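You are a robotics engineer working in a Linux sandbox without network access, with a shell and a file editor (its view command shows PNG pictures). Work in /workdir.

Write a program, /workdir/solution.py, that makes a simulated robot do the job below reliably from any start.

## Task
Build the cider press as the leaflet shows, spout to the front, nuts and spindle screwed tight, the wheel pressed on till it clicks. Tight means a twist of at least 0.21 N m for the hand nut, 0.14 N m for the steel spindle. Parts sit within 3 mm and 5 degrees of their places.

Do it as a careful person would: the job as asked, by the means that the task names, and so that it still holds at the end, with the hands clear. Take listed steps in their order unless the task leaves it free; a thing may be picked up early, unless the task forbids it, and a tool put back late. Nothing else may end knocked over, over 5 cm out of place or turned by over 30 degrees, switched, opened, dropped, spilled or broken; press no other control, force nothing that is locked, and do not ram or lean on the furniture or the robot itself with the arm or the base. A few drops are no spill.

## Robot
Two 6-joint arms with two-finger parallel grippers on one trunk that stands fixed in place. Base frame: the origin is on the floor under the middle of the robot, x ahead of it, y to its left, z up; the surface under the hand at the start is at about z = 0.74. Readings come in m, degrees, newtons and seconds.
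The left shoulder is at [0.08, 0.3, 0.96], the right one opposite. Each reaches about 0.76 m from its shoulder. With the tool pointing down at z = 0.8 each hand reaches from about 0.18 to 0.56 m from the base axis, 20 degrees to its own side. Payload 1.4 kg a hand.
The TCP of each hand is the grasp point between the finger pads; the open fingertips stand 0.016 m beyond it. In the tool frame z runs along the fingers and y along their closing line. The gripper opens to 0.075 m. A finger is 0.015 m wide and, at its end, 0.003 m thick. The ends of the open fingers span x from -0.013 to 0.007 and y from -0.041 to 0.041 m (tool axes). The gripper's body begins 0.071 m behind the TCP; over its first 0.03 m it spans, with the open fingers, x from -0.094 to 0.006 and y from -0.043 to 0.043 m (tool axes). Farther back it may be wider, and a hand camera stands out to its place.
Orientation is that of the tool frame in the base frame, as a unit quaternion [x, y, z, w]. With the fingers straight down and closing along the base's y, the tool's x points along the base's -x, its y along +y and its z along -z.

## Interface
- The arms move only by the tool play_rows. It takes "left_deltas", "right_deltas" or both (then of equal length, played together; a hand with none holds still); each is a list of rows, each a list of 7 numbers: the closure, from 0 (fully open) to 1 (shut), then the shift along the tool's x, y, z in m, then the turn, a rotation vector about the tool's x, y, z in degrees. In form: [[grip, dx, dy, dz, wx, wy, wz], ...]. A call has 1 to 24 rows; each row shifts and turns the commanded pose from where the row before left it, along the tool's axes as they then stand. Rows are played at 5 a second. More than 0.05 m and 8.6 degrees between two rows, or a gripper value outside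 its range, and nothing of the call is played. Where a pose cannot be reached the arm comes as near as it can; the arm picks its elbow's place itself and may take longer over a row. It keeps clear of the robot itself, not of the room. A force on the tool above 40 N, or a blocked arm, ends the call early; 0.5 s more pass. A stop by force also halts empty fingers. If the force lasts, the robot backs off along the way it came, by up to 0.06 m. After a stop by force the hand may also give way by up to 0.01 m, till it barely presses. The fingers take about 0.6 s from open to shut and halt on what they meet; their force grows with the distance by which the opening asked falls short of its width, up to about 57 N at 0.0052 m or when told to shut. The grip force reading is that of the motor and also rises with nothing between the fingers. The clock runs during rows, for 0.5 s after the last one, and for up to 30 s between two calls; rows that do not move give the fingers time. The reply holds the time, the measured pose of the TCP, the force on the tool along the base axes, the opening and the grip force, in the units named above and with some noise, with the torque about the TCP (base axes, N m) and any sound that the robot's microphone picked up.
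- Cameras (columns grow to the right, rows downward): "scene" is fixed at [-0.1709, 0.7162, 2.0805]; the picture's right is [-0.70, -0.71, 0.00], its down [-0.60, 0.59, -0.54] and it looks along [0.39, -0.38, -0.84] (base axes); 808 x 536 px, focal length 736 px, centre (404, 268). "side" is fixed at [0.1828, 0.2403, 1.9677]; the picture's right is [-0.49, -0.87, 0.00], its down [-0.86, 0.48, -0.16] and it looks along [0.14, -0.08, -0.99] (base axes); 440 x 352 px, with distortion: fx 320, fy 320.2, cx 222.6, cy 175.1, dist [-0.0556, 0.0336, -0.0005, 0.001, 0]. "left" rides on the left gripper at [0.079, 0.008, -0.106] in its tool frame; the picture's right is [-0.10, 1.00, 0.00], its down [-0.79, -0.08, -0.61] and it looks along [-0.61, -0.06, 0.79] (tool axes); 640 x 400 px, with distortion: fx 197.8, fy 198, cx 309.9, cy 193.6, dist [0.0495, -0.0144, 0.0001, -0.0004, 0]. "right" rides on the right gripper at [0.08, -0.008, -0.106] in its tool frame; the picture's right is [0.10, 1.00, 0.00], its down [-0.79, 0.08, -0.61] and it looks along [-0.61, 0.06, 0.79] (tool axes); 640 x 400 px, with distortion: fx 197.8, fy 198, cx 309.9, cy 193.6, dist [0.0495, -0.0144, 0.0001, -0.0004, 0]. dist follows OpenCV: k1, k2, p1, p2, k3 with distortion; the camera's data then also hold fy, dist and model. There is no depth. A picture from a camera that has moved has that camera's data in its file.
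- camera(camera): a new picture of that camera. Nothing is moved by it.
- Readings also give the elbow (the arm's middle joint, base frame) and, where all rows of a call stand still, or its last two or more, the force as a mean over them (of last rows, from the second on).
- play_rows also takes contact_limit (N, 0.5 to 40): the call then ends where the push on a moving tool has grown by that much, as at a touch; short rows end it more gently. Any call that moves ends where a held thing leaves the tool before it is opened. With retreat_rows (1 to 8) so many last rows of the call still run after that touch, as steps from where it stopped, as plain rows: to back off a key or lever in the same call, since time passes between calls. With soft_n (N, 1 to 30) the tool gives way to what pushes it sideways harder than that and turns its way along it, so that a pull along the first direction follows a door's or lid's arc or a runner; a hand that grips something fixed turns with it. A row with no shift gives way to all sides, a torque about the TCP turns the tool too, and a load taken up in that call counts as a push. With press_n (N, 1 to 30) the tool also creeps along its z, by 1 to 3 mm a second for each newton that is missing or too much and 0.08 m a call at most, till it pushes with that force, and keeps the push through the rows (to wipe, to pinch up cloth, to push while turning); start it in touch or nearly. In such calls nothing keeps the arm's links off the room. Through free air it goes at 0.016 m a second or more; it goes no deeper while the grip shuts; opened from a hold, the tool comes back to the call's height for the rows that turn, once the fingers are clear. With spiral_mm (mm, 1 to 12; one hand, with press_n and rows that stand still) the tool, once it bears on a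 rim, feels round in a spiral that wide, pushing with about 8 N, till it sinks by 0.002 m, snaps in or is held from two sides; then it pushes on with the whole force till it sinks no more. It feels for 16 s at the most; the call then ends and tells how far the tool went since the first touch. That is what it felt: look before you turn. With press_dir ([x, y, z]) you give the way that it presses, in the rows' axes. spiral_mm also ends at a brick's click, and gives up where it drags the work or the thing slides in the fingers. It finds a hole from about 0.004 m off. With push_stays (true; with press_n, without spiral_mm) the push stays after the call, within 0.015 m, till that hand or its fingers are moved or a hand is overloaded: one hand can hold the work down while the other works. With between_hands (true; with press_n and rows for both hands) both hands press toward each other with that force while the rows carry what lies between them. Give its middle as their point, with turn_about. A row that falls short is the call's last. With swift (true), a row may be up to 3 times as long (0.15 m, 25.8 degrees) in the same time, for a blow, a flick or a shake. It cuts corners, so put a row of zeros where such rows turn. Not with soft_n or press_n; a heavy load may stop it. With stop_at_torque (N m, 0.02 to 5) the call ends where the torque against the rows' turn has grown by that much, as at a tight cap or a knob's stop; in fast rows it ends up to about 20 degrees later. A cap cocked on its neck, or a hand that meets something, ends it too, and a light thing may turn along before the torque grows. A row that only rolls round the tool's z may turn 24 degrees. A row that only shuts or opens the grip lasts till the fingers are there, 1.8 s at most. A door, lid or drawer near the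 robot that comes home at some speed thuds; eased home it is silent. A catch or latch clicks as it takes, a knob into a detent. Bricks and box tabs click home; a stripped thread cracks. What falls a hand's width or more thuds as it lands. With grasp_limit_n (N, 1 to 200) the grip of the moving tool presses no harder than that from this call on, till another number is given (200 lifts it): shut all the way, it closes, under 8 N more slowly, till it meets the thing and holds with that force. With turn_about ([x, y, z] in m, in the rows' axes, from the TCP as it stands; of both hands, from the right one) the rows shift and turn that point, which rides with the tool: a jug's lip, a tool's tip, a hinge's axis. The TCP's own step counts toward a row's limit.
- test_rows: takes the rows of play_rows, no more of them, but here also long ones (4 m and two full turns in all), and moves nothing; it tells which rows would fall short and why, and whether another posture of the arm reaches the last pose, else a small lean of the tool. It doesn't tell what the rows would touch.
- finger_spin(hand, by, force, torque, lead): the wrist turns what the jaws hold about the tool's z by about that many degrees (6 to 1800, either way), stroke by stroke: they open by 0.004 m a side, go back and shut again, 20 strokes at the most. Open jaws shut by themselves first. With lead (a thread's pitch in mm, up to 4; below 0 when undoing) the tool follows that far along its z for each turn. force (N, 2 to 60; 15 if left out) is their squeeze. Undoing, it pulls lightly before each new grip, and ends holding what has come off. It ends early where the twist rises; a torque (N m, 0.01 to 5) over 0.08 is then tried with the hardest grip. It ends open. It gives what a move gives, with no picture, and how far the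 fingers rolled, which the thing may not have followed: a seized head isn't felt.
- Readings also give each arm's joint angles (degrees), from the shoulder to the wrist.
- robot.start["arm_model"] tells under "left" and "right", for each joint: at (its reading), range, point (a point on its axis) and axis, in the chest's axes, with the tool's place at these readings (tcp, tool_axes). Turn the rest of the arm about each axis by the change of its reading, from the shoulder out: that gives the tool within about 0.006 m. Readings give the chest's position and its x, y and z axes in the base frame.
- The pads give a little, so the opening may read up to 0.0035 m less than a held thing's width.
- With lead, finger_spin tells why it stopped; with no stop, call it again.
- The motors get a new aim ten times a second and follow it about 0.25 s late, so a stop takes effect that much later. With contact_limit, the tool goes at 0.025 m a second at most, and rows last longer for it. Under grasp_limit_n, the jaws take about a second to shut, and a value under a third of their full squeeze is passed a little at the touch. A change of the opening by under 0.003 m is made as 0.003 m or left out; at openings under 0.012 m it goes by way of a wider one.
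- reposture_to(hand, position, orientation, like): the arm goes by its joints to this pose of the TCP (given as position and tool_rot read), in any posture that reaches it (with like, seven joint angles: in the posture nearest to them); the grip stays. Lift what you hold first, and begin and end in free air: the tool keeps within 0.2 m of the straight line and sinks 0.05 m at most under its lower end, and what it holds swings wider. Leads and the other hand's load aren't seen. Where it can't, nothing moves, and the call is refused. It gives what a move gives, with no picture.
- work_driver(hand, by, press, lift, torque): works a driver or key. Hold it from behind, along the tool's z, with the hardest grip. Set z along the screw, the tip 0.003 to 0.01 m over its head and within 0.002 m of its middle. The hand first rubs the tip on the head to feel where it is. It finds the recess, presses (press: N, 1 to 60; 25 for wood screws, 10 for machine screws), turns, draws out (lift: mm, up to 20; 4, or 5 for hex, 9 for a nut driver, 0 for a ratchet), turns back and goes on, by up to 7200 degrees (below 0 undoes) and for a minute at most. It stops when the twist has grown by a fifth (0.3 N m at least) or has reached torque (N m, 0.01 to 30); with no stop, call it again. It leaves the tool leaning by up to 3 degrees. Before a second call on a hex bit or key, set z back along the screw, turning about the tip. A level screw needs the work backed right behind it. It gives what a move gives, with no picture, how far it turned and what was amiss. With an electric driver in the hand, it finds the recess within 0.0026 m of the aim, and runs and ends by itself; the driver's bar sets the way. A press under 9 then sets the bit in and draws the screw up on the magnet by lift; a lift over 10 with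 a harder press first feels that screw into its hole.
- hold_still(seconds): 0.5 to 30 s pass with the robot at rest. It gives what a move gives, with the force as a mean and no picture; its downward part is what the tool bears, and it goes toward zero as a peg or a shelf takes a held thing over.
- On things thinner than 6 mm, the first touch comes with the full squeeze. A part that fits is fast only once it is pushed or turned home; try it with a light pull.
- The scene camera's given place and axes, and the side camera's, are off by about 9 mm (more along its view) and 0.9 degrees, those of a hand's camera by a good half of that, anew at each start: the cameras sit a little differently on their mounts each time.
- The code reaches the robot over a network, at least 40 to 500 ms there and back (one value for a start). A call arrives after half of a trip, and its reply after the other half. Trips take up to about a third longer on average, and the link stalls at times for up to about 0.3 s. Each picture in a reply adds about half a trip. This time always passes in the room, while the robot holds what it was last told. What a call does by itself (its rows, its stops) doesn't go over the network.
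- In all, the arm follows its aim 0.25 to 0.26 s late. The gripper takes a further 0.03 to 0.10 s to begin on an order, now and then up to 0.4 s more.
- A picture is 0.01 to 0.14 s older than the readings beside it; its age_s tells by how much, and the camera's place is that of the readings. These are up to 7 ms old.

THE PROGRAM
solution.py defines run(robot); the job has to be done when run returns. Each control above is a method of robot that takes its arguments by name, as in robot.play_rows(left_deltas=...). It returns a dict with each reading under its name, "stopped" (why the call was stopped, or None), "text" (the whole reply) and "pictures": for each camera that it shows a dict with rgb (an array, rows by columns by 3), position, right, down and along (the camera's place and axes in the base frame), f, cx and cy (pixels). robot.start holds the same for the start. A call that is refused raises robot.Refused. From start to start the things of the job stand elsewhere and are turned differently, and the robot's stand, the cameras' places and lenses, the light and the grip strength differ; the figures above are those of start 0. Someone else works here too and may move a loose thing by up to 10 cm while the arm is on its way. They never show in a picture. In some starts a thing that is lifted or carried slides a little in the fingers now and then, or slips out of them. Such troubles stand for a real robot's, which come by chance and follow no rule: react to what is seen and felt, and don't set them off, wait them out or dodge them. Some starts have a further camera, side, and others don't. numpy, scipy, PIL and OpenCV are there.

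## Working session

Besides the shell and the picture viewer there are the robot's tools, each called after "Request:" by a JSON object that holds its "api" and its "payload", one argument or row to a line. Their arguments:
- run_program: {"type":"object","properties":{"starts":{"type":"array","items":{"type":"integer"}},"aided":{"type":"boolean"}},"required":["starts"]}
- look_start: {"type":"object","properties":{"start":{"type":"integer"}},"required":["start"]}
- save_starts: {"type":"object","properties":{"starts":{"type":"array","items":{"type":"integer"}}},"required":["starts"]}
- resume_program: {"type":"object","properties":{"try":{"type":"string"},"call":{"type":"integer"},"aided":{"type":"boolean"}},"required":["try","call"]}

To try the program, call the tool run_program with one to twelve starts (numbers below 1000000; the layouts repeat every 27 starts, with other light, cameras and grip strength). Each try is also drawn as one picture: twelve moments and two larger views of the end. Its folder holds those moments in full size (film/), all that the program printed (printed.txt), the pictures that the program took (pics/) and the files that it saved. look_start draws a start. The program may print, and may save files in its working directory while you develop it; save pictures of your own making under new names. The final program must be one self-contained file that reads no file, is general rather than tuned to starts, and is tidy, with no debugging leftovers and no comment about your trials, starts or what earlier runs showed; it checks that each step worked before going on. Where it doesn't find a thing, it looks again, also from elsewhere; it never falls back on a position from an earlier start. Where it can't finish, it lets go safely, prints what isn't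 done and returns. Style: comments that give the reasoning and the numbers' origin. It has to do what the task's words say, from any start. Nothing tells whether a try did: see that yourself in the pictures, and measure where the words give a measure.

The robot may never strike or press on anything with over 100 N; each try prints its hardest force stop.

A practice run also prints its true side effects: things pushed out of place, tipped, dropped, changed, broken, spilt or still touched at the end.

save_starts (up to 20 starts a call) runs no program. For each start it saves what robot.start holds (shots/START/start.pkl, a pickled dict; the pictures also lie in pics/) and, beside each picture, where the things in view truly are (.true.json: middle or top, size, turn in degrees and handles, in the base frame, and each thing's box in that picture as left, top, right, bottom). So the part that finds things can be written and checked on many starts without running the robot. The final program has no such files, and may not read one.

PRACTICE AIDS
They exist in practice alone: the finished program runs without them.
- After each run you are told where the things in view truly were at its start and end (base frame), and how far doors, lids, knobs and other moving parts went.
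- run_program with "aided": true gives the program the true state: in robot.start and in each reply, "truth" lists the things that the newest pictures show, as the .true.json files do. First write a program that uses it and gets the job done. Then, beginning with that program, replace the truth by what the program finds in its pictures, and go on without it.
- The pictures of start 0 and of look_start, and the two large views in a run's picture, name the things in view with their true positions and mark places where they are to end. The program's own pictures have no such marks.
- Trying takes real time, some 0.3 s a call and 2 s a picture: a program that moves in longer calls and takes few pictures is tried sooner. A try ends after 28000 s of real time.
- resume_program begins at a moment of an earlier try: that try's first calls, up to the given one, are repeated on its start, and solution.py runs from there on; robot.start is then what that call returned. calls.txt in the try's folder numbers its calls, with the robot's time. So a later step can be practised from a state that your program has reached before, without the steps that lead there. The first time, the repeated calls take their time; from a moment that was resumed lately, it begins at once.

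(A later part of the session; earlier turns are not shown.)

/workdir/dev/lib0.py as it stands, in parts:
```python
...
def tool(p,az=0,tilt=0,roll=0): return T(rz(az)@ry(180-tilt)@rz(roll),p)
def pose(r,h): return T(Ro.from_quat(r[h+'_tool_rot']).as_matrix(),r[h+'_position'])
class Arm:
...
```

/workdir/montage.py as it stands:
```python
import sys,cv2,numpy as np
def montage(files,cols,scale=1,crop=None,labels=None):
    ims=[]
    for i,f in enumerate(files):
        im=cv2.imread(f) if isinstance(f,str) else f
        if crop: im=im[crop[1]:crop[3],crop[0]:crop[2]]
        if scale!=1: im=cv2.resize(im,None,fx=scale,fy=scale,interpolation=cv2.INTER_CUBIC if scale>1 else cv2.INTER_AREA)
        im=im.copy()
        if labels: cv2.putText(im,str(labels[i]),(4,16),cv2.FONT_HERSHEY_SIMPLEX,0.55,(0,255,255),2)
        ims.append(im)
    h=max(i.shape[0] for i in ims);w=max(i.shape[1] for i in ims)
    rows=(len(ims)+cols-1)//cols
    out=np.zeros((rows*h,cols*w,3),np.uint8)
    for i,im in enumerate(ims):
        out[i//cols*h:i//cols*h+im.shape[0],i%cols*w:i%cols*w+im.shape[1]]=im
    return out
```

Request:
{"api": "run_program", "payload": {
  "starts": [0,8],
  "aided": true
}}

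```text
start 0: the program ran to its end; ended at 191 s after 111 calls; force stops 0; side effects: none; picture: runs/007_start0/film.png
truly, at the start (base frame, m): juice pan middle [0.39, 0.422, 0.752], turned -180.0 degrees; slotted ring middle [0.616, 0.355, 0.75], turned 120.0 degrees; oak stave middle [0.299, -0.105, 0.798], turned -90.0 degrees; oak stave middle [0.299, -0.159, 0.798], turned -90.0 degrees; oak stave middle [0.299, -0.213, 0.798], turned -90.0 degrees; oak stave middle [0.299, -0.267, 0.798], turned -90.0 degrees; oak stave middle [0.349, -0.105, 0.798], turned -90.0 degrees; oak stave middle [0.349, -0.159, 0.798], turned -90.0 degrees; oak stave middle [0.349, -0.213, 0.798], turned -90.0 degrees; oak stave middle [0.349, -0.267, 0.798], turned -90.0 degrees; top hoop middle [0.537, -0.157, 0.749], turned 26.0 degrees; wooden ram middle [0.461, -0.354, 0.798], turned 89.0 degrees; cross beam middle [0.311, 0.08, 0.751], turned -94.0 degrees; hand nut middle [0.329, 0.549, 0.749], turned -113.0 degrees; hand nut middle [0.392, 0.281, 0.749], turned -89.0 degrees; steel spindle middle [0.298, -0.366, 0.751], turned -77.0 degrees
truly, at the end (base frame, m): juice pan middle [0.39, 0.422, 0.752], turned -180.0 degrees; slotted ring middle [0.616, 0.355, 0.75], turned 120.0 degrees; oak stave middle [0.299, -0.105, 0.798], turned -90.0 degrees; oak stave middle [0.299, -0.159, 0.798], turned -90.0 degrees; oak stave middle [0.299, -0.213, 0.798], turned -90.0 degrees; oak stave middle [0.299, -0.267, 0.798], turned -90.0 degrees; oak stave middle [0.349, -0.105, 0.798], turned -90.0 degrees; oak stave middle [0.349, -0.159, 0.798], turned -90.0 degrees; oak stave middle [0.349, -0.213, 0.798], turned -90.0 degrees; oak stave middle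 [0.349, -0.267, 0.798], turned -90.0 degrees; top hoop middle [0.537, -0.157, 0.749], turned 26.0 degrees; wooden ram middle [0.461, -0.354, 0.798], turned 89.0 degrees; cross beam middle [0.311, 0.08, 0.751], turned -94.0 degrees; hand nut middle [0.329, 0.549, 0.749], turned -113.0 degrees; hand nut middle [0.392, 0.281, 0.749], turned -89.0 degrees; steel spindle middle [0.298, -0.366, 0.751], turned -77.0 degrees
time 129.64116716384888 82.5 156.8

start 8: the program ran to its end; ended at 191 s after 95 calls; force stops 0; side effects: none; picture: runs/007_start8/film.png
truly, at the start (base frame, m): juice pan middle [0.54, 0.372, 0.752], turned -180.0 degrees; slotted ring middle [0.754, 0.351, 0.75], turned 145.0 degrees; oak stave middle [0.446, -0.195, 0.798], turned -77.0 degrees; oak stave middle [0.458, -0.248, 0.798], turned -77.0 degrees; oak stave middle [0.47, -0.301, 0.798], turned -77.0 degrees; oak stave middle [0.482, -0.353, 0.798], turned -77.0 degrees; oak stave middle [0.494, -0.184, 0.798], turned -77.0 degrees; oak stave middle [0.506, -0.237, 0.798], turned -77.0 degrees; oak stave middle [0.518, -0.29, 0.798], turned -77.0 degrees; oak stave middle [0.53, -0.342, 0.798], turned -77.0 degrees; top hoop middle [0.758, -0.214, 0.749], turned 2.0 degrees; wooden ram middle [0.666, -0.463, 0.798], turned -86.0 degrees; cross beam middle [0.44, 0.031, 0.751], turned 88.0 degrees; hand nut middle [0.464, 0.504, 0.749], turned -99.0 degrees; hand nut middle [0.463, 0.208, 0.749], turned -106.0 degrees; steel spindle middle [0.63, -0.29, 0.751], turned -104.0 degrees
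truly, at the end (base frame, m): juice pan middle [0.54, 0.372, 0.752], turned -180.0 degrees; slotted ring middle [0.754, 0.351, 0.75], turned 145.0 degrees; oak stave middle [0.446, -0.195, 0.798], turned -77.0 degrees; oak stave middle [0.458, -0.248, 0.798], turned -77.0 degrees; oak stave middle [0.47, -0.301, 0.798], turned -77.0 degrees; oak stave middle [0.482, -0.353, 0.798], turned -77.0 degrees; oak stave middle [0.494, -0.184, 0.798], turned -77.0 degrees; oak stave middle [0.506, -0.237, 0.798], turned -77.0 degrees; oak stave middle [0.518, -0.29, 0.798], turned -77.0 degrees; oak stave middle [0.53, -0.342, 0.798], turned -77.0 degrees; top hoop middle [0.758, -0.214, 0.749], turned 2.0 degrees; wooden ram middle [0.666, -0.463, 0.798], turned -86.0 degrees; cross beam middle [0.44, 0.031, 0.751], turned 88.0 degrees; hand nut middle [0.464, 0.504, 0.749], turned -99.0 degrees; hand nut middle [0.463, 0.208, 0.749], turned -106.0 degrees; steel spindle middle [0.63, -0.29, 0.751], turned -104.0 degrees
time 153.16660284996033 101.4 190.6
```

```bash
cd /workdir; ls -la --time-style=full-iso runs/007*/solution.py runs/007*/log.pkl;  python3 -c "
from montage import *
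import glob,pickle
L,R=pickle.load(open('runs/007_start0/log.pkl','rb'))
cv2.imwrite('tmp/a.png',montage([x['pic']['rgb'][...,::-1] for x in R if x['tag']=='gripper'],3,1.6,crop=(140,0,480,250),labels=range(8)))
"
```

```text
-rw-r--r-- 1 agent agent 39539410 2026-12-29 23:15:12.542398572 +0000 runs/007_start0/log.pkl
-rw-r--r-- 1 agent agent     2774 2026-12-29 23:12:32.836519724 +0000 runs/007_start0/solution.py
-rw-r--r-- 1 agent agent 34108174 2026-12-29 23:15:06.734398327 +0000 runs/007_start8/log.pkl
-rw-r--r-- 1 agent agent     2774 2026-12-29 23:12:32.963353735 +0000 runs/007_start8/solution.py
```

View /workdir/tmp/a.png

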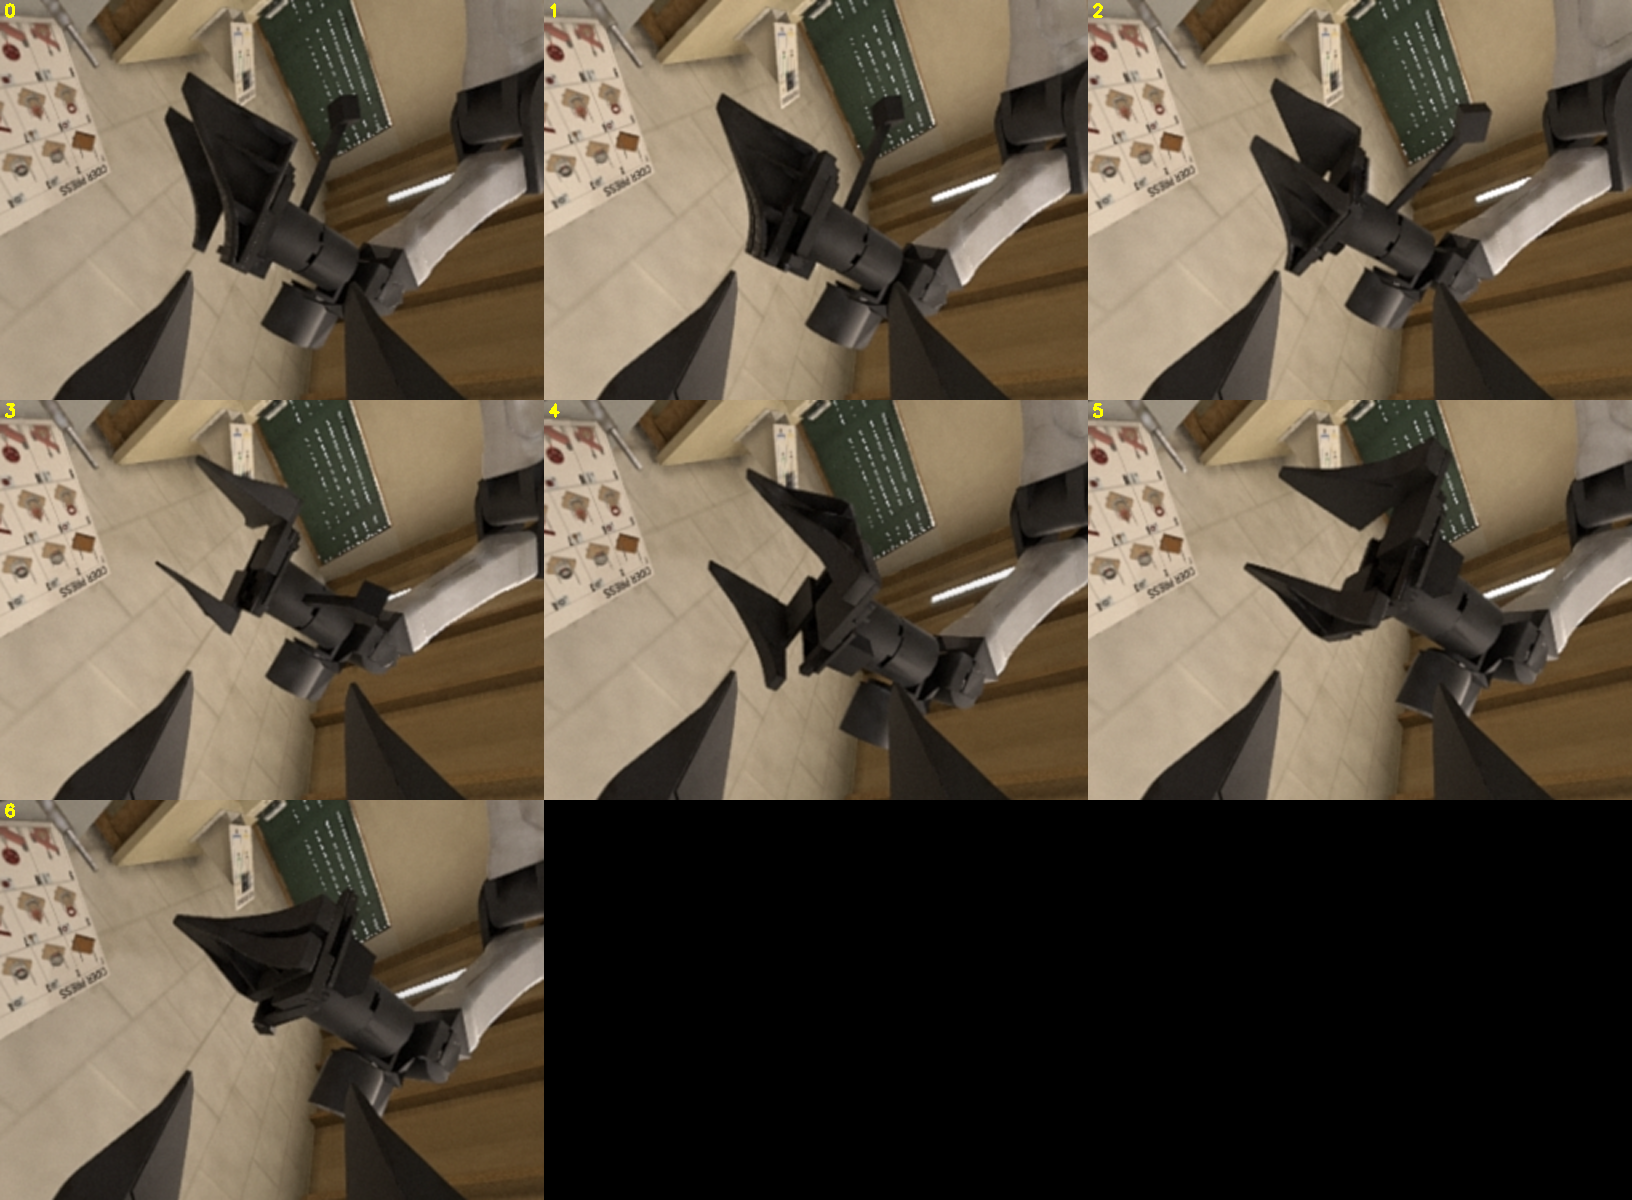

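```bash
mkdir -p /workdir/dev/src; cd /workdir/dev; cat > src/10_geometry.py <<'E'
import itertools

import cv2
import numpy as np
from scipy.spatial.transform import Rotation

# --------------------------------------------------------------------------------------
# Poses.  Lengths are in m, angles in degrees, a pose is a 4 x 4 matrix or a stack of them.
# --------------------------------------------------------------------------------------


def shift(x=0.0, y=0.0, z=0.0):
    x, y, z = np.broadcast_arrays(x, y, z)
    pose = np.zeros(x.shape + (4, 4)) + np.eye(4)
    pose[..., 0, 3], pose[..., 1, 3], pose[..., 2, 3] = x, y, z
    return pose


def _turn(angle, i, j):
    angle = np.radians(angle)
    pose = np.zeros(np.shape(angle) + (4, 4)) + np.eye(4)
    pose[..., i, i] = pose[..., j, j] = np.cos(angle)
    pose[..., j, i] = np.sin(angle)
    pose[..., i, j] = -np.sin(angle)
    return pose


def turn_x(angle):
    return _turn(angle, 1, 2)


def turn_y(angle):
    return _turn(angle, 2, 0)


def turn_z(angle):
    return _turn(angle, 0, 1)


def pose_of(axes, place):
    pose = np.eye(4)
    pose[:3, :3], pose[:3, 3] = axes, place
    return pose


def inverse(pose):
    back = np.zeros_like(pose) + np.eye(4)
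    back[..., :3, :3] = np.swapaxes(pose[..., :3, :3], -1, -2)
    back[..., :3, 3] = -(back[..., :3, :3] @ pose[..., :3, 3:])[..., 0]
    return back


def apply(pose, points):
    points = np.asarray(points, float)
    if pose.ndim == 2:
        return points @ pose[:3, :3].T + pose[:3, 3]
    return points @ np.swapaxes(pose[..., :3, :3], -1, -2) + pose[..., None, :3, 3]


def from_step(step):
    """Pose of a step: three shifts, then a rotation vector in degrees."""
    return pose_of(Rotation.from_rotvec(np.radians(step[3:])).as_matrix(), step[:3])


def to_step(pose):
    return np.r_[pose[:3, 3], np.degrees(Rotation.from_matrix(pose[:3, :3]).as_rotvec())]


def flat_pose(x, y, z, yaw):
    return shift(x, y, z) @ turn_z(yaw)


def yaw_of(pose):
    return np.degrees(np.arctan2(pose[..., 1, 0] - pose[..., 0, 1], pose[..., 0, 0] + pose[..., 1, 1]))


def lean_of(pose):
    """Angle between a pose's z and the z of the frame that it is given in."""
    return np.degrees(np.arccos(np.clip(pose[..., 2, 2], -1, 1)))


def wrap(angle, period=360.0):
    return (angle + period / 2) % period - period / 2


def unit(vector):
    return vector / np.maximum(np.linalg.norm(vector, axis=-1, keepdims=True), 1e-12)


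def size(vector):
    return float(np.linalg.norm(vector))


# --------------------------------------------------------------------------------------
# Shapes: unions of convex solids, each spanned between two like polygons.
# --------------------------------------------------------------------------------------

GREY, WOOD, RED, BLACK, STEEL, HIDDEN = range(6)


def polygon(sides, apothem):
    """Regular polygon with a flat facing +x."""
    angle = np.radians((np.arange(sides) + 0.5) * 360 / sides)
    return apothem / np.cos(np.pi / sides) * np.c_[np.cos(angle), np.sin(angle)]


def circle(radius, sides=20):
    return polygon(sides, radius * (1 + 2 * np.cos(np.pi / sides)) / 3)


def oblong(x0, x1, y0, y1):
    return np.array([[x1, y0], [x1, y1], [x0, y1], [x0, y0]])


def solid(outline, z0, z1, stuff, at=np.eye(4), top=None, smooth=False):
    top = outline if top is None else top
    rings = [apply(at, np.c_[ring, np.full(len(ring), z)]) for ring, z in ((outline, z0), (top, z1))]
    return [(np.vstack(rings), stuff, smooth)]


def rod(radius, z0, z1, stuff, at=np.eye(4), top=None, sides=20):
    return solid(circle(radius, sides), z0, z1, stuff, at, None if top is None else circle(top, sides), True)


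def wall(inner, outer, z0, z1, stuff, smooth=False):
    """A ring between two like polygons, one solid for each side."""
    solids = []
    for k in range(len(inner)):
        solids += solid(np.array([outer[k - 1], outer[k], inner[k], inner[k - 1]]), z0, z1, stuff, smooth=smooth)
    return solids


class Shape:
    """Solids with their planes (to cast rays at) and their edges (to find in pictures)."""

    def __init__(self, solids):
        most = max(len(corners) // 2 for corners, _, _ in solids) + 2
        self.normals = np.zeros((len(solids), most, 3))
        self.offsets = np.ones((len(solids), most))
        self.stuff = np.array([stuff for _, stuff, _ in solids])
        self.corners = np.vstack([corners for corners, _, _ in solids])
        self.middles = np.array([corners.mean(0) for corners, _, _ in solids])
        self.radii = np.array([np.linalg.norm(c - c.mean(0), axis=1).max() for c, _, _ in solids])
        self.middle = (self.corners.min(0) + self.corners.max(0)) / 2
        self.radius = np.linalg.norm(self.corners - self.middle, axis=1).max()
        edges, first = [], 0
        for index, (corners, _, smooth) in enumerate(solids):
            n = len(corners) // 2
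            low, high, k = corners[:n], corners[n:], np.arange(n)
            after = (k + 1) % n
            caps = [np.cross(ring - ring[0], ring[after] - ring[0]).sum(0) for ring in (low, high)]
            normals = unit(np.vstack([np.cross(high[after] - low, high - low[after])] + caps))
            centres = np.vstack([(low + low[after] + high + high[after]) / 4, low.mean(0), high.mean(0)])
            normals *= np.sign(((centres - corners.mean(0)) * normals).sum(1))[:, None]
            self.normals[index, :n + 2] = normals
            self.offsets[index, :n + 2] = (normals * centres).sum(1)
            # Columns: two corners, the solid, two faces, and whether it shows only in outline.
            for a, b, face, other, soft in ((k, after, k, n, False), (n + k, n + after, k, n + 1, False),
                                            (after, n + after, k, after, smooth and n > 4)):
                edges.append(np.column_stack(np.broadcast_arrays(first + a, first + b, index, face, other, soft)))
            first += 2 * n
        self.edges = np.vstack(edges).astype(int)

    def cast(self, origin, rays):
        """For unit rays from one origin: distance to the first hit, its stuff and its normal."""
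        depth, stuff, normal = np.full(len(rays), np.inf), np.zeros(len(rays), int), np.zeros((len(rays), 3))

        def passes(middles, radii, chosen):
            along = chosen @ (middles - origin).T
            return (((middles - origin) ** 2).sum(-1) - along ** 2 < radii ** 2) & (along > -radii)

        near = np.flatnonzero(passes(self.middle, self.radius, rays))
        ray, index = np.nonzero(passes(self.middles, self.radii, rays[near]))
        ray = near[ray]
        slope = (self.normals[index] @ rays[ray][:, :, None])[..., 0]
        slope[np.abs(slope) < 1e-9] = 1e-9
        reach = (self.offsets - self.normals @ origin)[index] / slope
        enter = np.where(slope < 0, reach, -np.inf)
        face, enter = enter.argmax(1), enter.max(1)
        hits = np.flatnonzero((enter > 0) & (enter < np.where(slope > 0, reach, np.inf).min(1)))
        hits = hits[np.argsort(-enter[hits])]
        depth[ray[hits]] = enter[hits]
        stuff[ray[hits]] = self.stuff[index[hits]]
        normal[ray[hits]] = self.normals[index[hits], face[hits]]
        return depth, stuff, normal

    def edges_from(self, origin):
        """Corner pairs of the edges that may show from this point."""
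        facing = self.normals @ origin > self.offsets
        one, other = (facing[self.edges[:, 2], self.edges[:, k]] for k in (3, 4))
        return self.edges[np.where(self.edges[:, 5] > 0, one != other, one | other), :2]
E
cat > src/40_vision.py <<'E'

# --------------------------------------------------------------------------------------
# Pictures, and finding a shape's edges in them.
# --------------------------------------------------------------------------------------

TABLE_Z = 0.74


class Picture:
    """A picture with its lens.  Camera axes: x to the right, y down, z along the view."""

    def __init__(self, data):
        self.rgb = np.asarray(data["rgb"], np.float32)
        self.focal = np.array([data["f"], data.get("fy", data["f"])], float)
        self.centre = np.array([data["cx"], data["cy"]], float)
        self.dist = np.array(data.get("dist", np.zeros(5)), float)
        axes = np.array([data["right"], data["down"], data["along"]], float).T
        self.read = pose_of(Rotation.from_matrix(axes).as_matrix(), data["position"])
        self.pose = self.read.copy()

    def _bend(self, flat):
        k1, k2, p1, p2, k3 = self.dist
        x, y = flat[..., 0], flat[..., 1]
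        # The polynomial holds only within the picture, whose corners lie at r2 = 3.7.
        r2 = np.minimum(x * x + y * y, 3.8)
        gain = 1 + r2 * (k1 + r2 * (k2 + r2 * k3))
        return np.stack([x * gain + 2 * p1 * x * y + p2 * (r2 + 2 * x * x),
                         y * gain + 2 * p2 * x * y + p1 * (r2 + 2 * y * y)], -1)

    def pixels(self, points):
        """Pixels of points given in the camera's axes."""
        flat = np.clip(points[..., :2] / np.maximum(points[..., 2:], 1e-4), -20, 20)
        return self._bend(flat) * self.focal + self.centre

    def rays(self, pixels):
        bent = (np.asarray(pixels, float) - self.centre) / self.focal
        flat = bent.copy()
        for _ in range(5):
            flat += bent - self._bend(flat)
        return unit(np.concatenate([flat, np.ones_like(flat[..., :1])], -1))

    def inside(self, pixels, border=3):
        rows, columns = self.rgb.shape[:2]
        return ((pixels > border) & (pixels < np.array([columns, rows]) - 1 - border)).all(-1)

    def colours(self, pixels):
        grid = pixels.reshape(len(pixels), -1, 2).astype(np.float32)
        found = cv2.remap(self.rgb, grid, None, cv2.INTER_LINEAR, borderMode=cv2.BORDER_REPLICATE)
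        return found.reshape(pixels.shape[:-1] + (3,))

    def balance(self):
        """Scale the colours so that the grey table, the commonest thing at its height, is 1."""
        rows, columns = self.rgb.shape[:2]
        grid = np.stack(np.meshgrid(np.arange(4, columns, 8), np.arange(4, rows, 8)), -1).reshape(-1, 2)
        rays = self.rays(grid) @ self.pose[:3, :3].T
        hit = self.pose[:3, 3] + rays * ((TABLE_Z - self.pose[2, 3]) / np.minimum(rays[:, 2], -1e-3))[:, None]
        colour = self.rgb[grid[:, 1], grid[:, 0]]
        plain = (np.ptp(colour, axis=1) < 0.38 * colour.max(1)) & (colour.mean(1) > 0.55 * np.percentile(colour, 85))
        on_table = plain & (np.abs(hit[:, 0] - 0.6) < 0.22) & (np.abs(hit[:, 1] - 0.05) < 0.6)
        self.rgb = self.rgb / np.median(colour[on_table if on_table.sum() > 40 else plain], 0)
        return self


def first_hits(camera, rays, scene):
    """What rays from the camera meet in a scene of (shape, pose): distance, stuff, normal, which."""
    rays = rays @ camera[:3, :3].T
    depth = np.minimum((TABLE_Z - camera[2, 3]) / np.minimum(rays[:, 2], -1e-3), 5.0)
    stuff, which = np.full(len(rays), GREY), np.full(len(rays), -1)
    normal = np.zeros((len(rays), 3)) + [0, 0, 1]
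    for index, (shape, pose) in enumerate(scene):
        d, s, n = shape.cast(apply(inverse(pose), camera[:3, 3]), rays @ pose[:3, :3])
        nearer = d < depth
        depth[nearer], stuff[nearer], which[nearer] = d[nearer], s[nearer], index
        normal[nearer] = n[nearer] @ pose[:3, :3].T
    return depth, stuff, normal, which


def contrast_table():
    """For each pair of stuffs a mix of red, green and blue that rises from the first to the second.

    Red and wood are told by hue, which shadows leave alone, black by brightness.  Pairs with no
    entry differ only by shading or gleam, of unknown sign.
    """
    table = np.zeros((6, 6, 3))
    for lows, high, mix in (((GREY, STEEL, BLACK), RED, (1, -1, 0)), ((WOOD,), RED, (1.1, -2.2, 0.6)),
                            ((GREY, STEEL), WOOD, (1, 0, -1)), ((BLACK,), WOOD, (1, 0, 0)),
                            ((BLACK,), GREY, (0.33, 0.33, 0.33)), ((BLACK,), STEEL, (0.33, 0.33, 0.33))):
        for low in lows:
            table[low, high], table[high, low] = mix, -np.array(mix)
    return table


CONTRAST = contrast_table()


class Edges:
    """Points on the edges that one shape of a scene shows, and where the picture has them."""

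    def __init__(self, picture, camera, scene, index, spacing=3.5):
        shape, pose = scene[index]
        self.picture = picture
        view = inverse(camera) @ pose
        pairs = shape.edges_from(inverse(view)[:3, 3])
        ends = apply(view, shape.corners)[pairs]
        length = np.linalg.norm(np.diff(picture.pixels(ends), axis=1)[:, 0], axis=1)
        # Short edges of round things take turns, so that the spacing holds along a whole curve.
        count = np.diff(np.r_[0, np.round(np.cumsum(np.minimum(length, 500) / spacing))]).astype(int)
        edge = np.repeat(np.arange(len(pairs)), count)
        part = (np.arange(len(edge)) - np.repeat(np.cumsum(count) - count, count) + 0.5) / count[edge]
        along = ends[edge, 1] - ends[edge, 0]
        points = ends[edge, 0] + part[:, None] * along
        pixels = picture.pixels(points)
        across = unit(picture.pixels(points + 1e-4 * unit(along)) - pixels) @ np.array([[0, 1], [-1, 0]])
        keep = np.flatnonzero(picture.inside(pixels) & (points[:, 2] > 0.02))
        sides = pixels[keep] + np.array([-0.8, 0.8])[:, None, None] * across[keep]
        depth, stuff, normal, which = (found.reshape((2, len(keep)) + found.shape[1:]) for found in
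                                       first_hits(camera, picture.rays(sides.reshape(-1, 2)), scene))
        distance = np.linalg.norm(points[keep], axis=1)
        slack = 0.002 + 0.022 * distance
        gap = np.abs(depth[0] - depth[1])
        shows = (((which == index) & (np.abs(depth - distance) < slack)).any(0)
                 & (depth > distance - slack).all(0) & (stuff != HIDDEN).all(0)
                 & ((stuff[0] != stuff[1]) | ((normal[0] * normal[1]).sum(1) < 0.85) | (gap > 2 * slack)))
        keep = keep[shows]
        self.pairs, self.part, self.across = pairs[edge[keep]], part[keep], across[keep]
        self.points = self.points_on(shape)
        self.stuff = stuff[:, shows]
        self.mix = CONTRAST[self.stuff[0], self.stuff[1]]
        self.sure = self.mix.any(1)
        self.mix[~self.sure] = 0.33
        self.found, self.strength = np.zeros(len(keep)), np.zeros(len(keep))

    def points_on(self, shape):
        ends = shape.corners[self.pairs]
        return ends[:, 0] + self.part[:, None] * (ends[:, 1] - ends[:, 0])

    def search(self, view, reach):
        """Look across each edge, up to `reach` pixels from where this view of the shape puts it."""
        if not len(self.points):
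            return self
        pixels = self.picture.pixels(apply(view, self.points))
        steps = np.arange(-np.ceil(reach) - 2, np.ceil(reach) + 2.1, 0.5)
        along = self.across @ np.array([[0, 1], [-1, 0]])
        lines = (pixels[:, None, None] + steps[:, None, None] * self.across[:, None, None]
                 + np.array([-1.0, 0, 1])[:, None] * along[:, None, None])
        colour = self.picture.colours(lines).mean(2)
        level = (colour * self.mix[:, None]).sum(2)
        bright = colour.mean(2) + 0.15
        by_hue = (self.mix.min(1) * self.mix.max(1) < 0)[:, None]
        # The edge is chosen by ratios, which shading leaves alone, and placed by plain levels,
        # whose blur is even on both sides.
        ratio = np.where(by_hue, 0.6 * level / bright, np.sign(level) * np.log(np.abs(level) + 0.15))
        rise, sharp = ratio[:, 4:] - ratio[:, :-4], level[:, 3:-1] - level[:, 1:-3]
        steps, row = steps[2:-2], np.arange(len(pixels))
        score = np.where(self.sure[:, None], rise, np.abs(rise))
        peak = (score >= np.roll(score, 1, 1)) & (score >= np.roll(score, -1, 1)) & (np.abs(steps) <= reach)
        best = (score * peak * np.exp(-(steps / reach) ** 2)).argmax(1).clip(2, len(steps) - 3)
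        self.strength = np.maximum(score[row, best], 0) * peak[row, best] * self.picture.inside(pixels, 2)
        window = best[:, None] + np.arange(-2, 3)
        mass = np.maximum(sharp[row[:, None], window] * np.sign(rise[row, best])[:, None], 1e-6) ** 3
        self.found = (pixels * self.across).sum(1) + (mass * steps[window]).sum(1) / mass.sum(1)
        return self

    def misses(self, view, points=None):
        """How many pixels each found edge lies from where this view of the shape puts it."""
        pixels = self.picture.pixels(apply(view, self.points if points is None else points))
        return self.found - (pixels * self.across).sum(1)

    def weights(self, misses, scale):
        clear = np.clip(self.strength / 0.12, 0, 1) ** 2 * np.where(self.sure, 1.0, 0.35)
        return clear / (1 + (misses / scale) ** 2) ** 2

    def slopes(self, view):
        """Pixels across each edge for a step of the shape in its own axes."""
        points = apply(view, self.points)
        pixels = self.picture.pixels(points)
        grade = np.stack([((self.picture.pixels(points + 1e-5 * axis) - pixels) * self.across).sum(1) / 1e-5
                          for axis in view[:3, :3].T], 1)
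        return np.c_[grade, np.radians(np.cross(self.points, grade))]
E
cat > build.py <<'E'
import glob,sys
def text(): return ''.join(open(f).read().rstrip('\n')+'\n\n' for f in sorted(glob.glob('/workdir/dev/src/*.py'))).rstrip('\n')+'\n'
open('/workdir/dev/sol.py','w').write(text())
E
cat > shapes0.py <<'E'
from sol import *
D=dict(bx=.105,by=.142,bz=.02,ry=.119,rr=.0065,rz1=.16,tr=.004,rz2=.195,pg=.0715,pgr=.006,pgt=.003,pgz=.009,pnx=.098,pny=.0195,pnr=.004,pnz=.014,
 ro=.0705,ri=.05,rh=.02,so=.067,si=.0535,sw=.0215, ho=.0715,hi=.05,hh=.0175, bl=.138,bw=.016,bh=.022,bhy=.119,bhr=.0046,bcr=.0065,
 na=.016,nh=.019,nr=.004, po=.095,pi=.093,ph=.024,pf=.003,pb=.049,pbz=.008,spl=.128,spw=.013,spz=.008,sph=.016)
def base(d):
    s=solid(oblong(-d['bx'],d['bx'],-d['by'],d['by']),0,d['bz'],WOOD)
    for k in (1,-1):
        s+=rod(d['rr'],d['bz'],d['rz1'],STEEL,shift(0,k*d['ry']))+rod(d['tr'],d['rz1'],d['rz2'],STEEL,shift(0,k*d['ry']))
        s+=rod(d['pnr'],d['bz'],d['bz']+d['pnz'],BLACK,shift(-d['pnx'],k*d['pny']),sides=12)
        for j in (1,-1): s+=rod(d['pgr'],d['bz'],d['bz']+d['pgz'],BLACK,shift(j*d['pg'],k*d['pg']),top=d['pgt'],sides=12)
    return Shape(s)
def ring(d):
    s=wall(polygon(8,d['ri']),polygon(8,d['si']),0,d['rh'],BLACK)+wall(polygon(8,d['so']),polygon(8,d['ro']),0,d['rh'],BLACK)+wall(polygon(8,d['si']),polygon(8,d['so']),0,.004,BLACK)
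    for k in range(8):
        a=np.array([[d['si'],d['sw']],[d['so'],d['sw']],[d['so'],d['so']*np.tan(np.pi/8)]]);R=turn_z(45)[:2,:2]
        s+=solid(np.vstack([a,(a[1::-1]*[1,-1])@R.T]),.004,d['rh'],BLACK,turn_z(45*k))
    return Shape(s)
def hoop(d): return Shape(wall(polygon(8,d['hi']),polygon(8,d['ho']),0,d['hh'],RED))
def beam(d):
    s=solid(oblong(-d['bl'],d['bl'],-d['bw'],d['bw']),0,d['bh'],RED)
    for x,r in ((d['bhy'],d['bhr']),(-d['bhy'],d['bhr']),(0,d['bcr'])): s+=rod(r,-.00005,d['bh']+.00005,BLACK,shift(x))
    return Shape(s)
def nut(d): return Shape(solid(polygon(8,d['na']),0,d['nh'],BLACK))
def pan(d):
    s=wall(circle(d['pi'],48),circle(d['po'],48),0,d['ph'],STEEL,True)+rod(d['pi'],0,d['pf'],STEEL,sides=24)+solid(polygon(8,d['pb']),d['pf'],d['pbz'],STEEL)
    s+=solid(oblong(-d['spl'],-d['po'],-d['spw'],d['spw']),d['spz'],d['spz']+.002,STEEL)
    for k in (1,-1): s+=solid(oblong(-d['spl'],-d['po'],k*(d['spw']-.001)-.001,k*(d['spw']-.001)+.001),d['spz'],d['sph'],STEEL)
    return Shape(s)
def gripper(w,g=.002):
    s=[]
    for k in (1,-1):
        at=shift(0,k*w/2)@np.diag([1,k,1,1.])
        s+=solid(oblong(-.095,.008+g,-g,.028+g),-.072,-.045,HIDDEN,at,oblong(-.07,.008+g,-g,.028+g))+solid(oblong(-.07,.008+g,-g,.028+g),-.045,.016+g,HIDDEN,at,oblong(-.006,.006+g,-g,.003+g))
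    s+=solid(oblong(-.095,.006+g,-.06,.06),-.1,-.062,HIDDEN)+rod(.036,-.17,-.1,HIDDEN,shift(-.044))
    return Shape(s)
def draw(pic,cam,scene,idx,scale=2,crop=None,found=False):
    im=np.clip(pic.rgb[...,::-1]*150,0,255).astype(np.uint8);im=cv2.resize(im,None,fx=scale,fy=scale,interpolation=cv2.INTER_CUBIC)
    for i in idx:
        e=Edges(pic,cam,scene,i,spacing=6/scale);view=inverse(cam)@scene[i][1]
        for (u,v),su in zip((pic.pixels(apply(view,e.points))+.5)*scale-.5,e.sure):
            cv2.circle(im,(int(round(u*8)),int(round(v*8))),4,(0,255,0) if su else (255,255,0),-1,cv2.LINE_AA,3)
    if crop is not None: im=im[int(crop[1]*scale):int(crop[3]*scale),int(crop[0]*scale):int(crop[2]*scale)]
    return im
E
python3 build.py; cat > t1.py <<'E'
import sys,time;sys.path.insert(0,'/workdir')
from shapes0 import *
from montage import montage
import pickle,lib0
np.set_printoptions(precision=2,suppress=True,linewidth=200)
L,R=pickle.load(open('../runs/007_start0/log.pkl','rb'))
L0,R0,_=pickle.load(open('../runs/006_start0/log.pkl','rb'))
things=[(base(D),flat_pose(.486,.102,.74,1)),(ring(D),flat_pose(.616,.355,.74,120)),(hoop(D),flat_pose(.537,-.157,.74,26)),(beam(D),flat_pose(.311,.08,.74,-94)),(nut(D),flat_pose(.392,.281,.74,-89))]
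def fitcam(pic,cam,tool,things,w,reaches=(20,14,10,6,4,3,2)):
    g=gripper(w)
    for reach in reaches:
        scene=things+[(g,cam@inverse(pic.read)@tool)]
        es=[Edges(pic,cam,scene,i).search(inverse(cam)@things[i][1],reach) for i in range(len(things))]
        for it in range(3):
            A=np.diag([1e4]*3+[.05]*3);b=np.zeros(6)
            for e,(s,P) in zip(es,things):
                if not len(e.points): continue
                m=e.misses(inverse(cam)@P);w_=e.weights(m,reach/2)*(e.sure|(reach<5))
                J=np.stack([(m-e.misses(inverse(cam@from_step(h*x))@P))/h for x,h in zip(np.eye(6),[1e-5]*3+[1e-3]*3)],1)
                A+=J.T@(J*w_[:,None]);b+=J.T@(m*w_)
            cam=cam@from_step(np.linalg.solve(A,b))
    m=np.concatenate([e.misses(inverse(cam)@P)[e.sure] for e,(s,P) in zip(es,things)]);st=np.concatenate([e.strength[e.sure] for e in es])
    return cam,np.mean((abs(m)<1)&(st>.05)),scene
if __name__=='__main__':
    ims=[];out=[]
    for x in L[:22]+R[:22]:
        pic=Picture(x['pic']).balance();tool=lib0.pose(x['r'],x['h']);t=time.time()
        cam,q,scene=fitcam(pic,pic.read,tool,things,.075)
        print(x['h'],to_step(inverse(pic.read)@cam)*([1e3]*3+[1]*3),round(q,2),round(time.time()-t,2))
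        ims.append(draw(pic,cam,scene,range(5),1.25));out.append((cam,q))
    cv2.imwrite('../tmp/a.png',montage([ims[i] for i in (0,1,2,22,23,24)],2))
E
python3 t1.py
```

```text
left [-11.07   1.54 -15.27  -0.21   0.44   0.87] 0.58 0.16
left [-5.86 26.92 -4.47  2.97 -0.56  1.03] 0.6 0.15
left [ -4.15   1.23 -10.93  -0.25  -0.23   1.22] 0.55 0.17
left [-29.15 -16.89   2.84  -1.6    2.13   0.75] 0.56 0.13
left [ -6.23 -14.66 -16.17  -2.18  -0.36   0.5 ] 0.47 0.16
left [-17.53 -10.78  -2.48  -0.33   0.31  -0.65] 0.64 0.12
left [ -2.47 -11.67 -14.61  -2.08  -0.19   0.43] 0.5 0.16
left [  2.2  -21.41  -4.2   -3.24  -0.64   1.86] 0.62 0.16
left [-6.34 21.74  1.07  3.16 -0.15  0.56] 0.61 0.18
left [ 1.97 13.05  1.01  1.57 -2.44  1.52] 0.44 0.15
left [-5.65 12.03 -4.31  1.43  0.25  1.47] 0.52 0.18
left [-10.28   9.13  -5.36   1.38  -0.06   1.55] 0.5 0.16
left [-8.42  9.27 -9.    0.66  0.18  1.08] 0.48 0.16
left [-11.91  20.57  -2.53   2.8    0.31   1.13] 0.59 0.17
left [-20.42   5.24 -16.93   0.19   0.79   1.1 ] 0.49 0.17
left [-25.36   1.06   6.13  -0.23   0.86  -0.41] 0.57 0.12
left [-10.8  -14.2    0.44  -0.68  -0.06  -0.  ] 0.62 0.13
left [-6.02  9.26 -5.87  0.57 -0.71  0.52] 0.6 0.16
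left [-0.97  5.54 -7.1   0.39 -1.08  0.17] 0.65 0.17
left [ -3.29   7.89 -11.82  -0.06  -0.22   0.76] 0.47 0.17
left [ -7.94   2.04 -13.21  -0.05  -0.16   0.87] 0.53 0.16
left [-5.32 12.76 -7.77  1.56 -0.38  0.44] 0.6 0.17
right [ 21.13 -24.84  -3.85  -5.65  -1.96   0.37] 0.55 0.14
right [ 34.67  -6.74 -15.47  -3.27  -1.76  -3.43] 0.51 0.14
right [ 12.08 -11.    -1.59  -4.24  -0.14   1.7 ] 0.49 0.16
right [ 18.78 -14.87  13.49  -3.42  -3.47  -2.39] 0.6 0.14
right [ 23.17 -13.01  -8.2   -2.83  -2.79  -1.26] 0.65 0.13
right [ 10.59 -11.3  -15.34  -3.97  -0.1   -0.74] 0.5 0.16
right [ 18.9    5.15 -19.43  -3.56  -2.75  -0.69] 0.48 0.15
right [11.94 -1.45  8.47 -0.96 -1.09 -2.39] 0.54 0.15
right [45.73 65.15 10.28  5.05 -3.17 -2.9 ] 0.27 0.16
right [10.2   1.95  7.03 -2.68 -1.97  0.6 ] 0.52 0.14
right [ 8.21 -6.79  5.15 -3.77 -0.91  0.8 ] 0.54 0.15
right [27.3  36.24 14.44  1.05 -1.52 -2.34] 0.35 0.16
right [33.24 19.31  0.26 -0.84 -2.43  0.3 ] 0.34 0.13
right [31.71  5.92 13.06 -0.46 -6.83 -1.36] 0.54 0.14
right [80.71 23.02 -2.15 -0.02 -6.37 -2.72] 0.37 0.16
right [ 45.97   8.8  -13.12  -1.96  -4.35  -0.76] 0.36 0.18
right [33.39  1.16  0.96 -1.99 -4.32 -3.91] 0.58 0.14
right [18.43 -4.81 -9.82 -3.73 -2.29 -1.1 ] 0.55 0.15
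right [ 20.56 -15.52   0.64  -2.22  -2.51  -1.56] 0.66 0.14
right [ 25.33 -14.29   8.41  -4.48  -3.08  -0.79] 0.51 0.14
right [23.79  5.04  2.18 -2.48 -3.94 -1.34] 0.49 0.16
right [  5.41  -6.97 -22.26  -2.02   0.8   -2.37] 0.53 0.14
```

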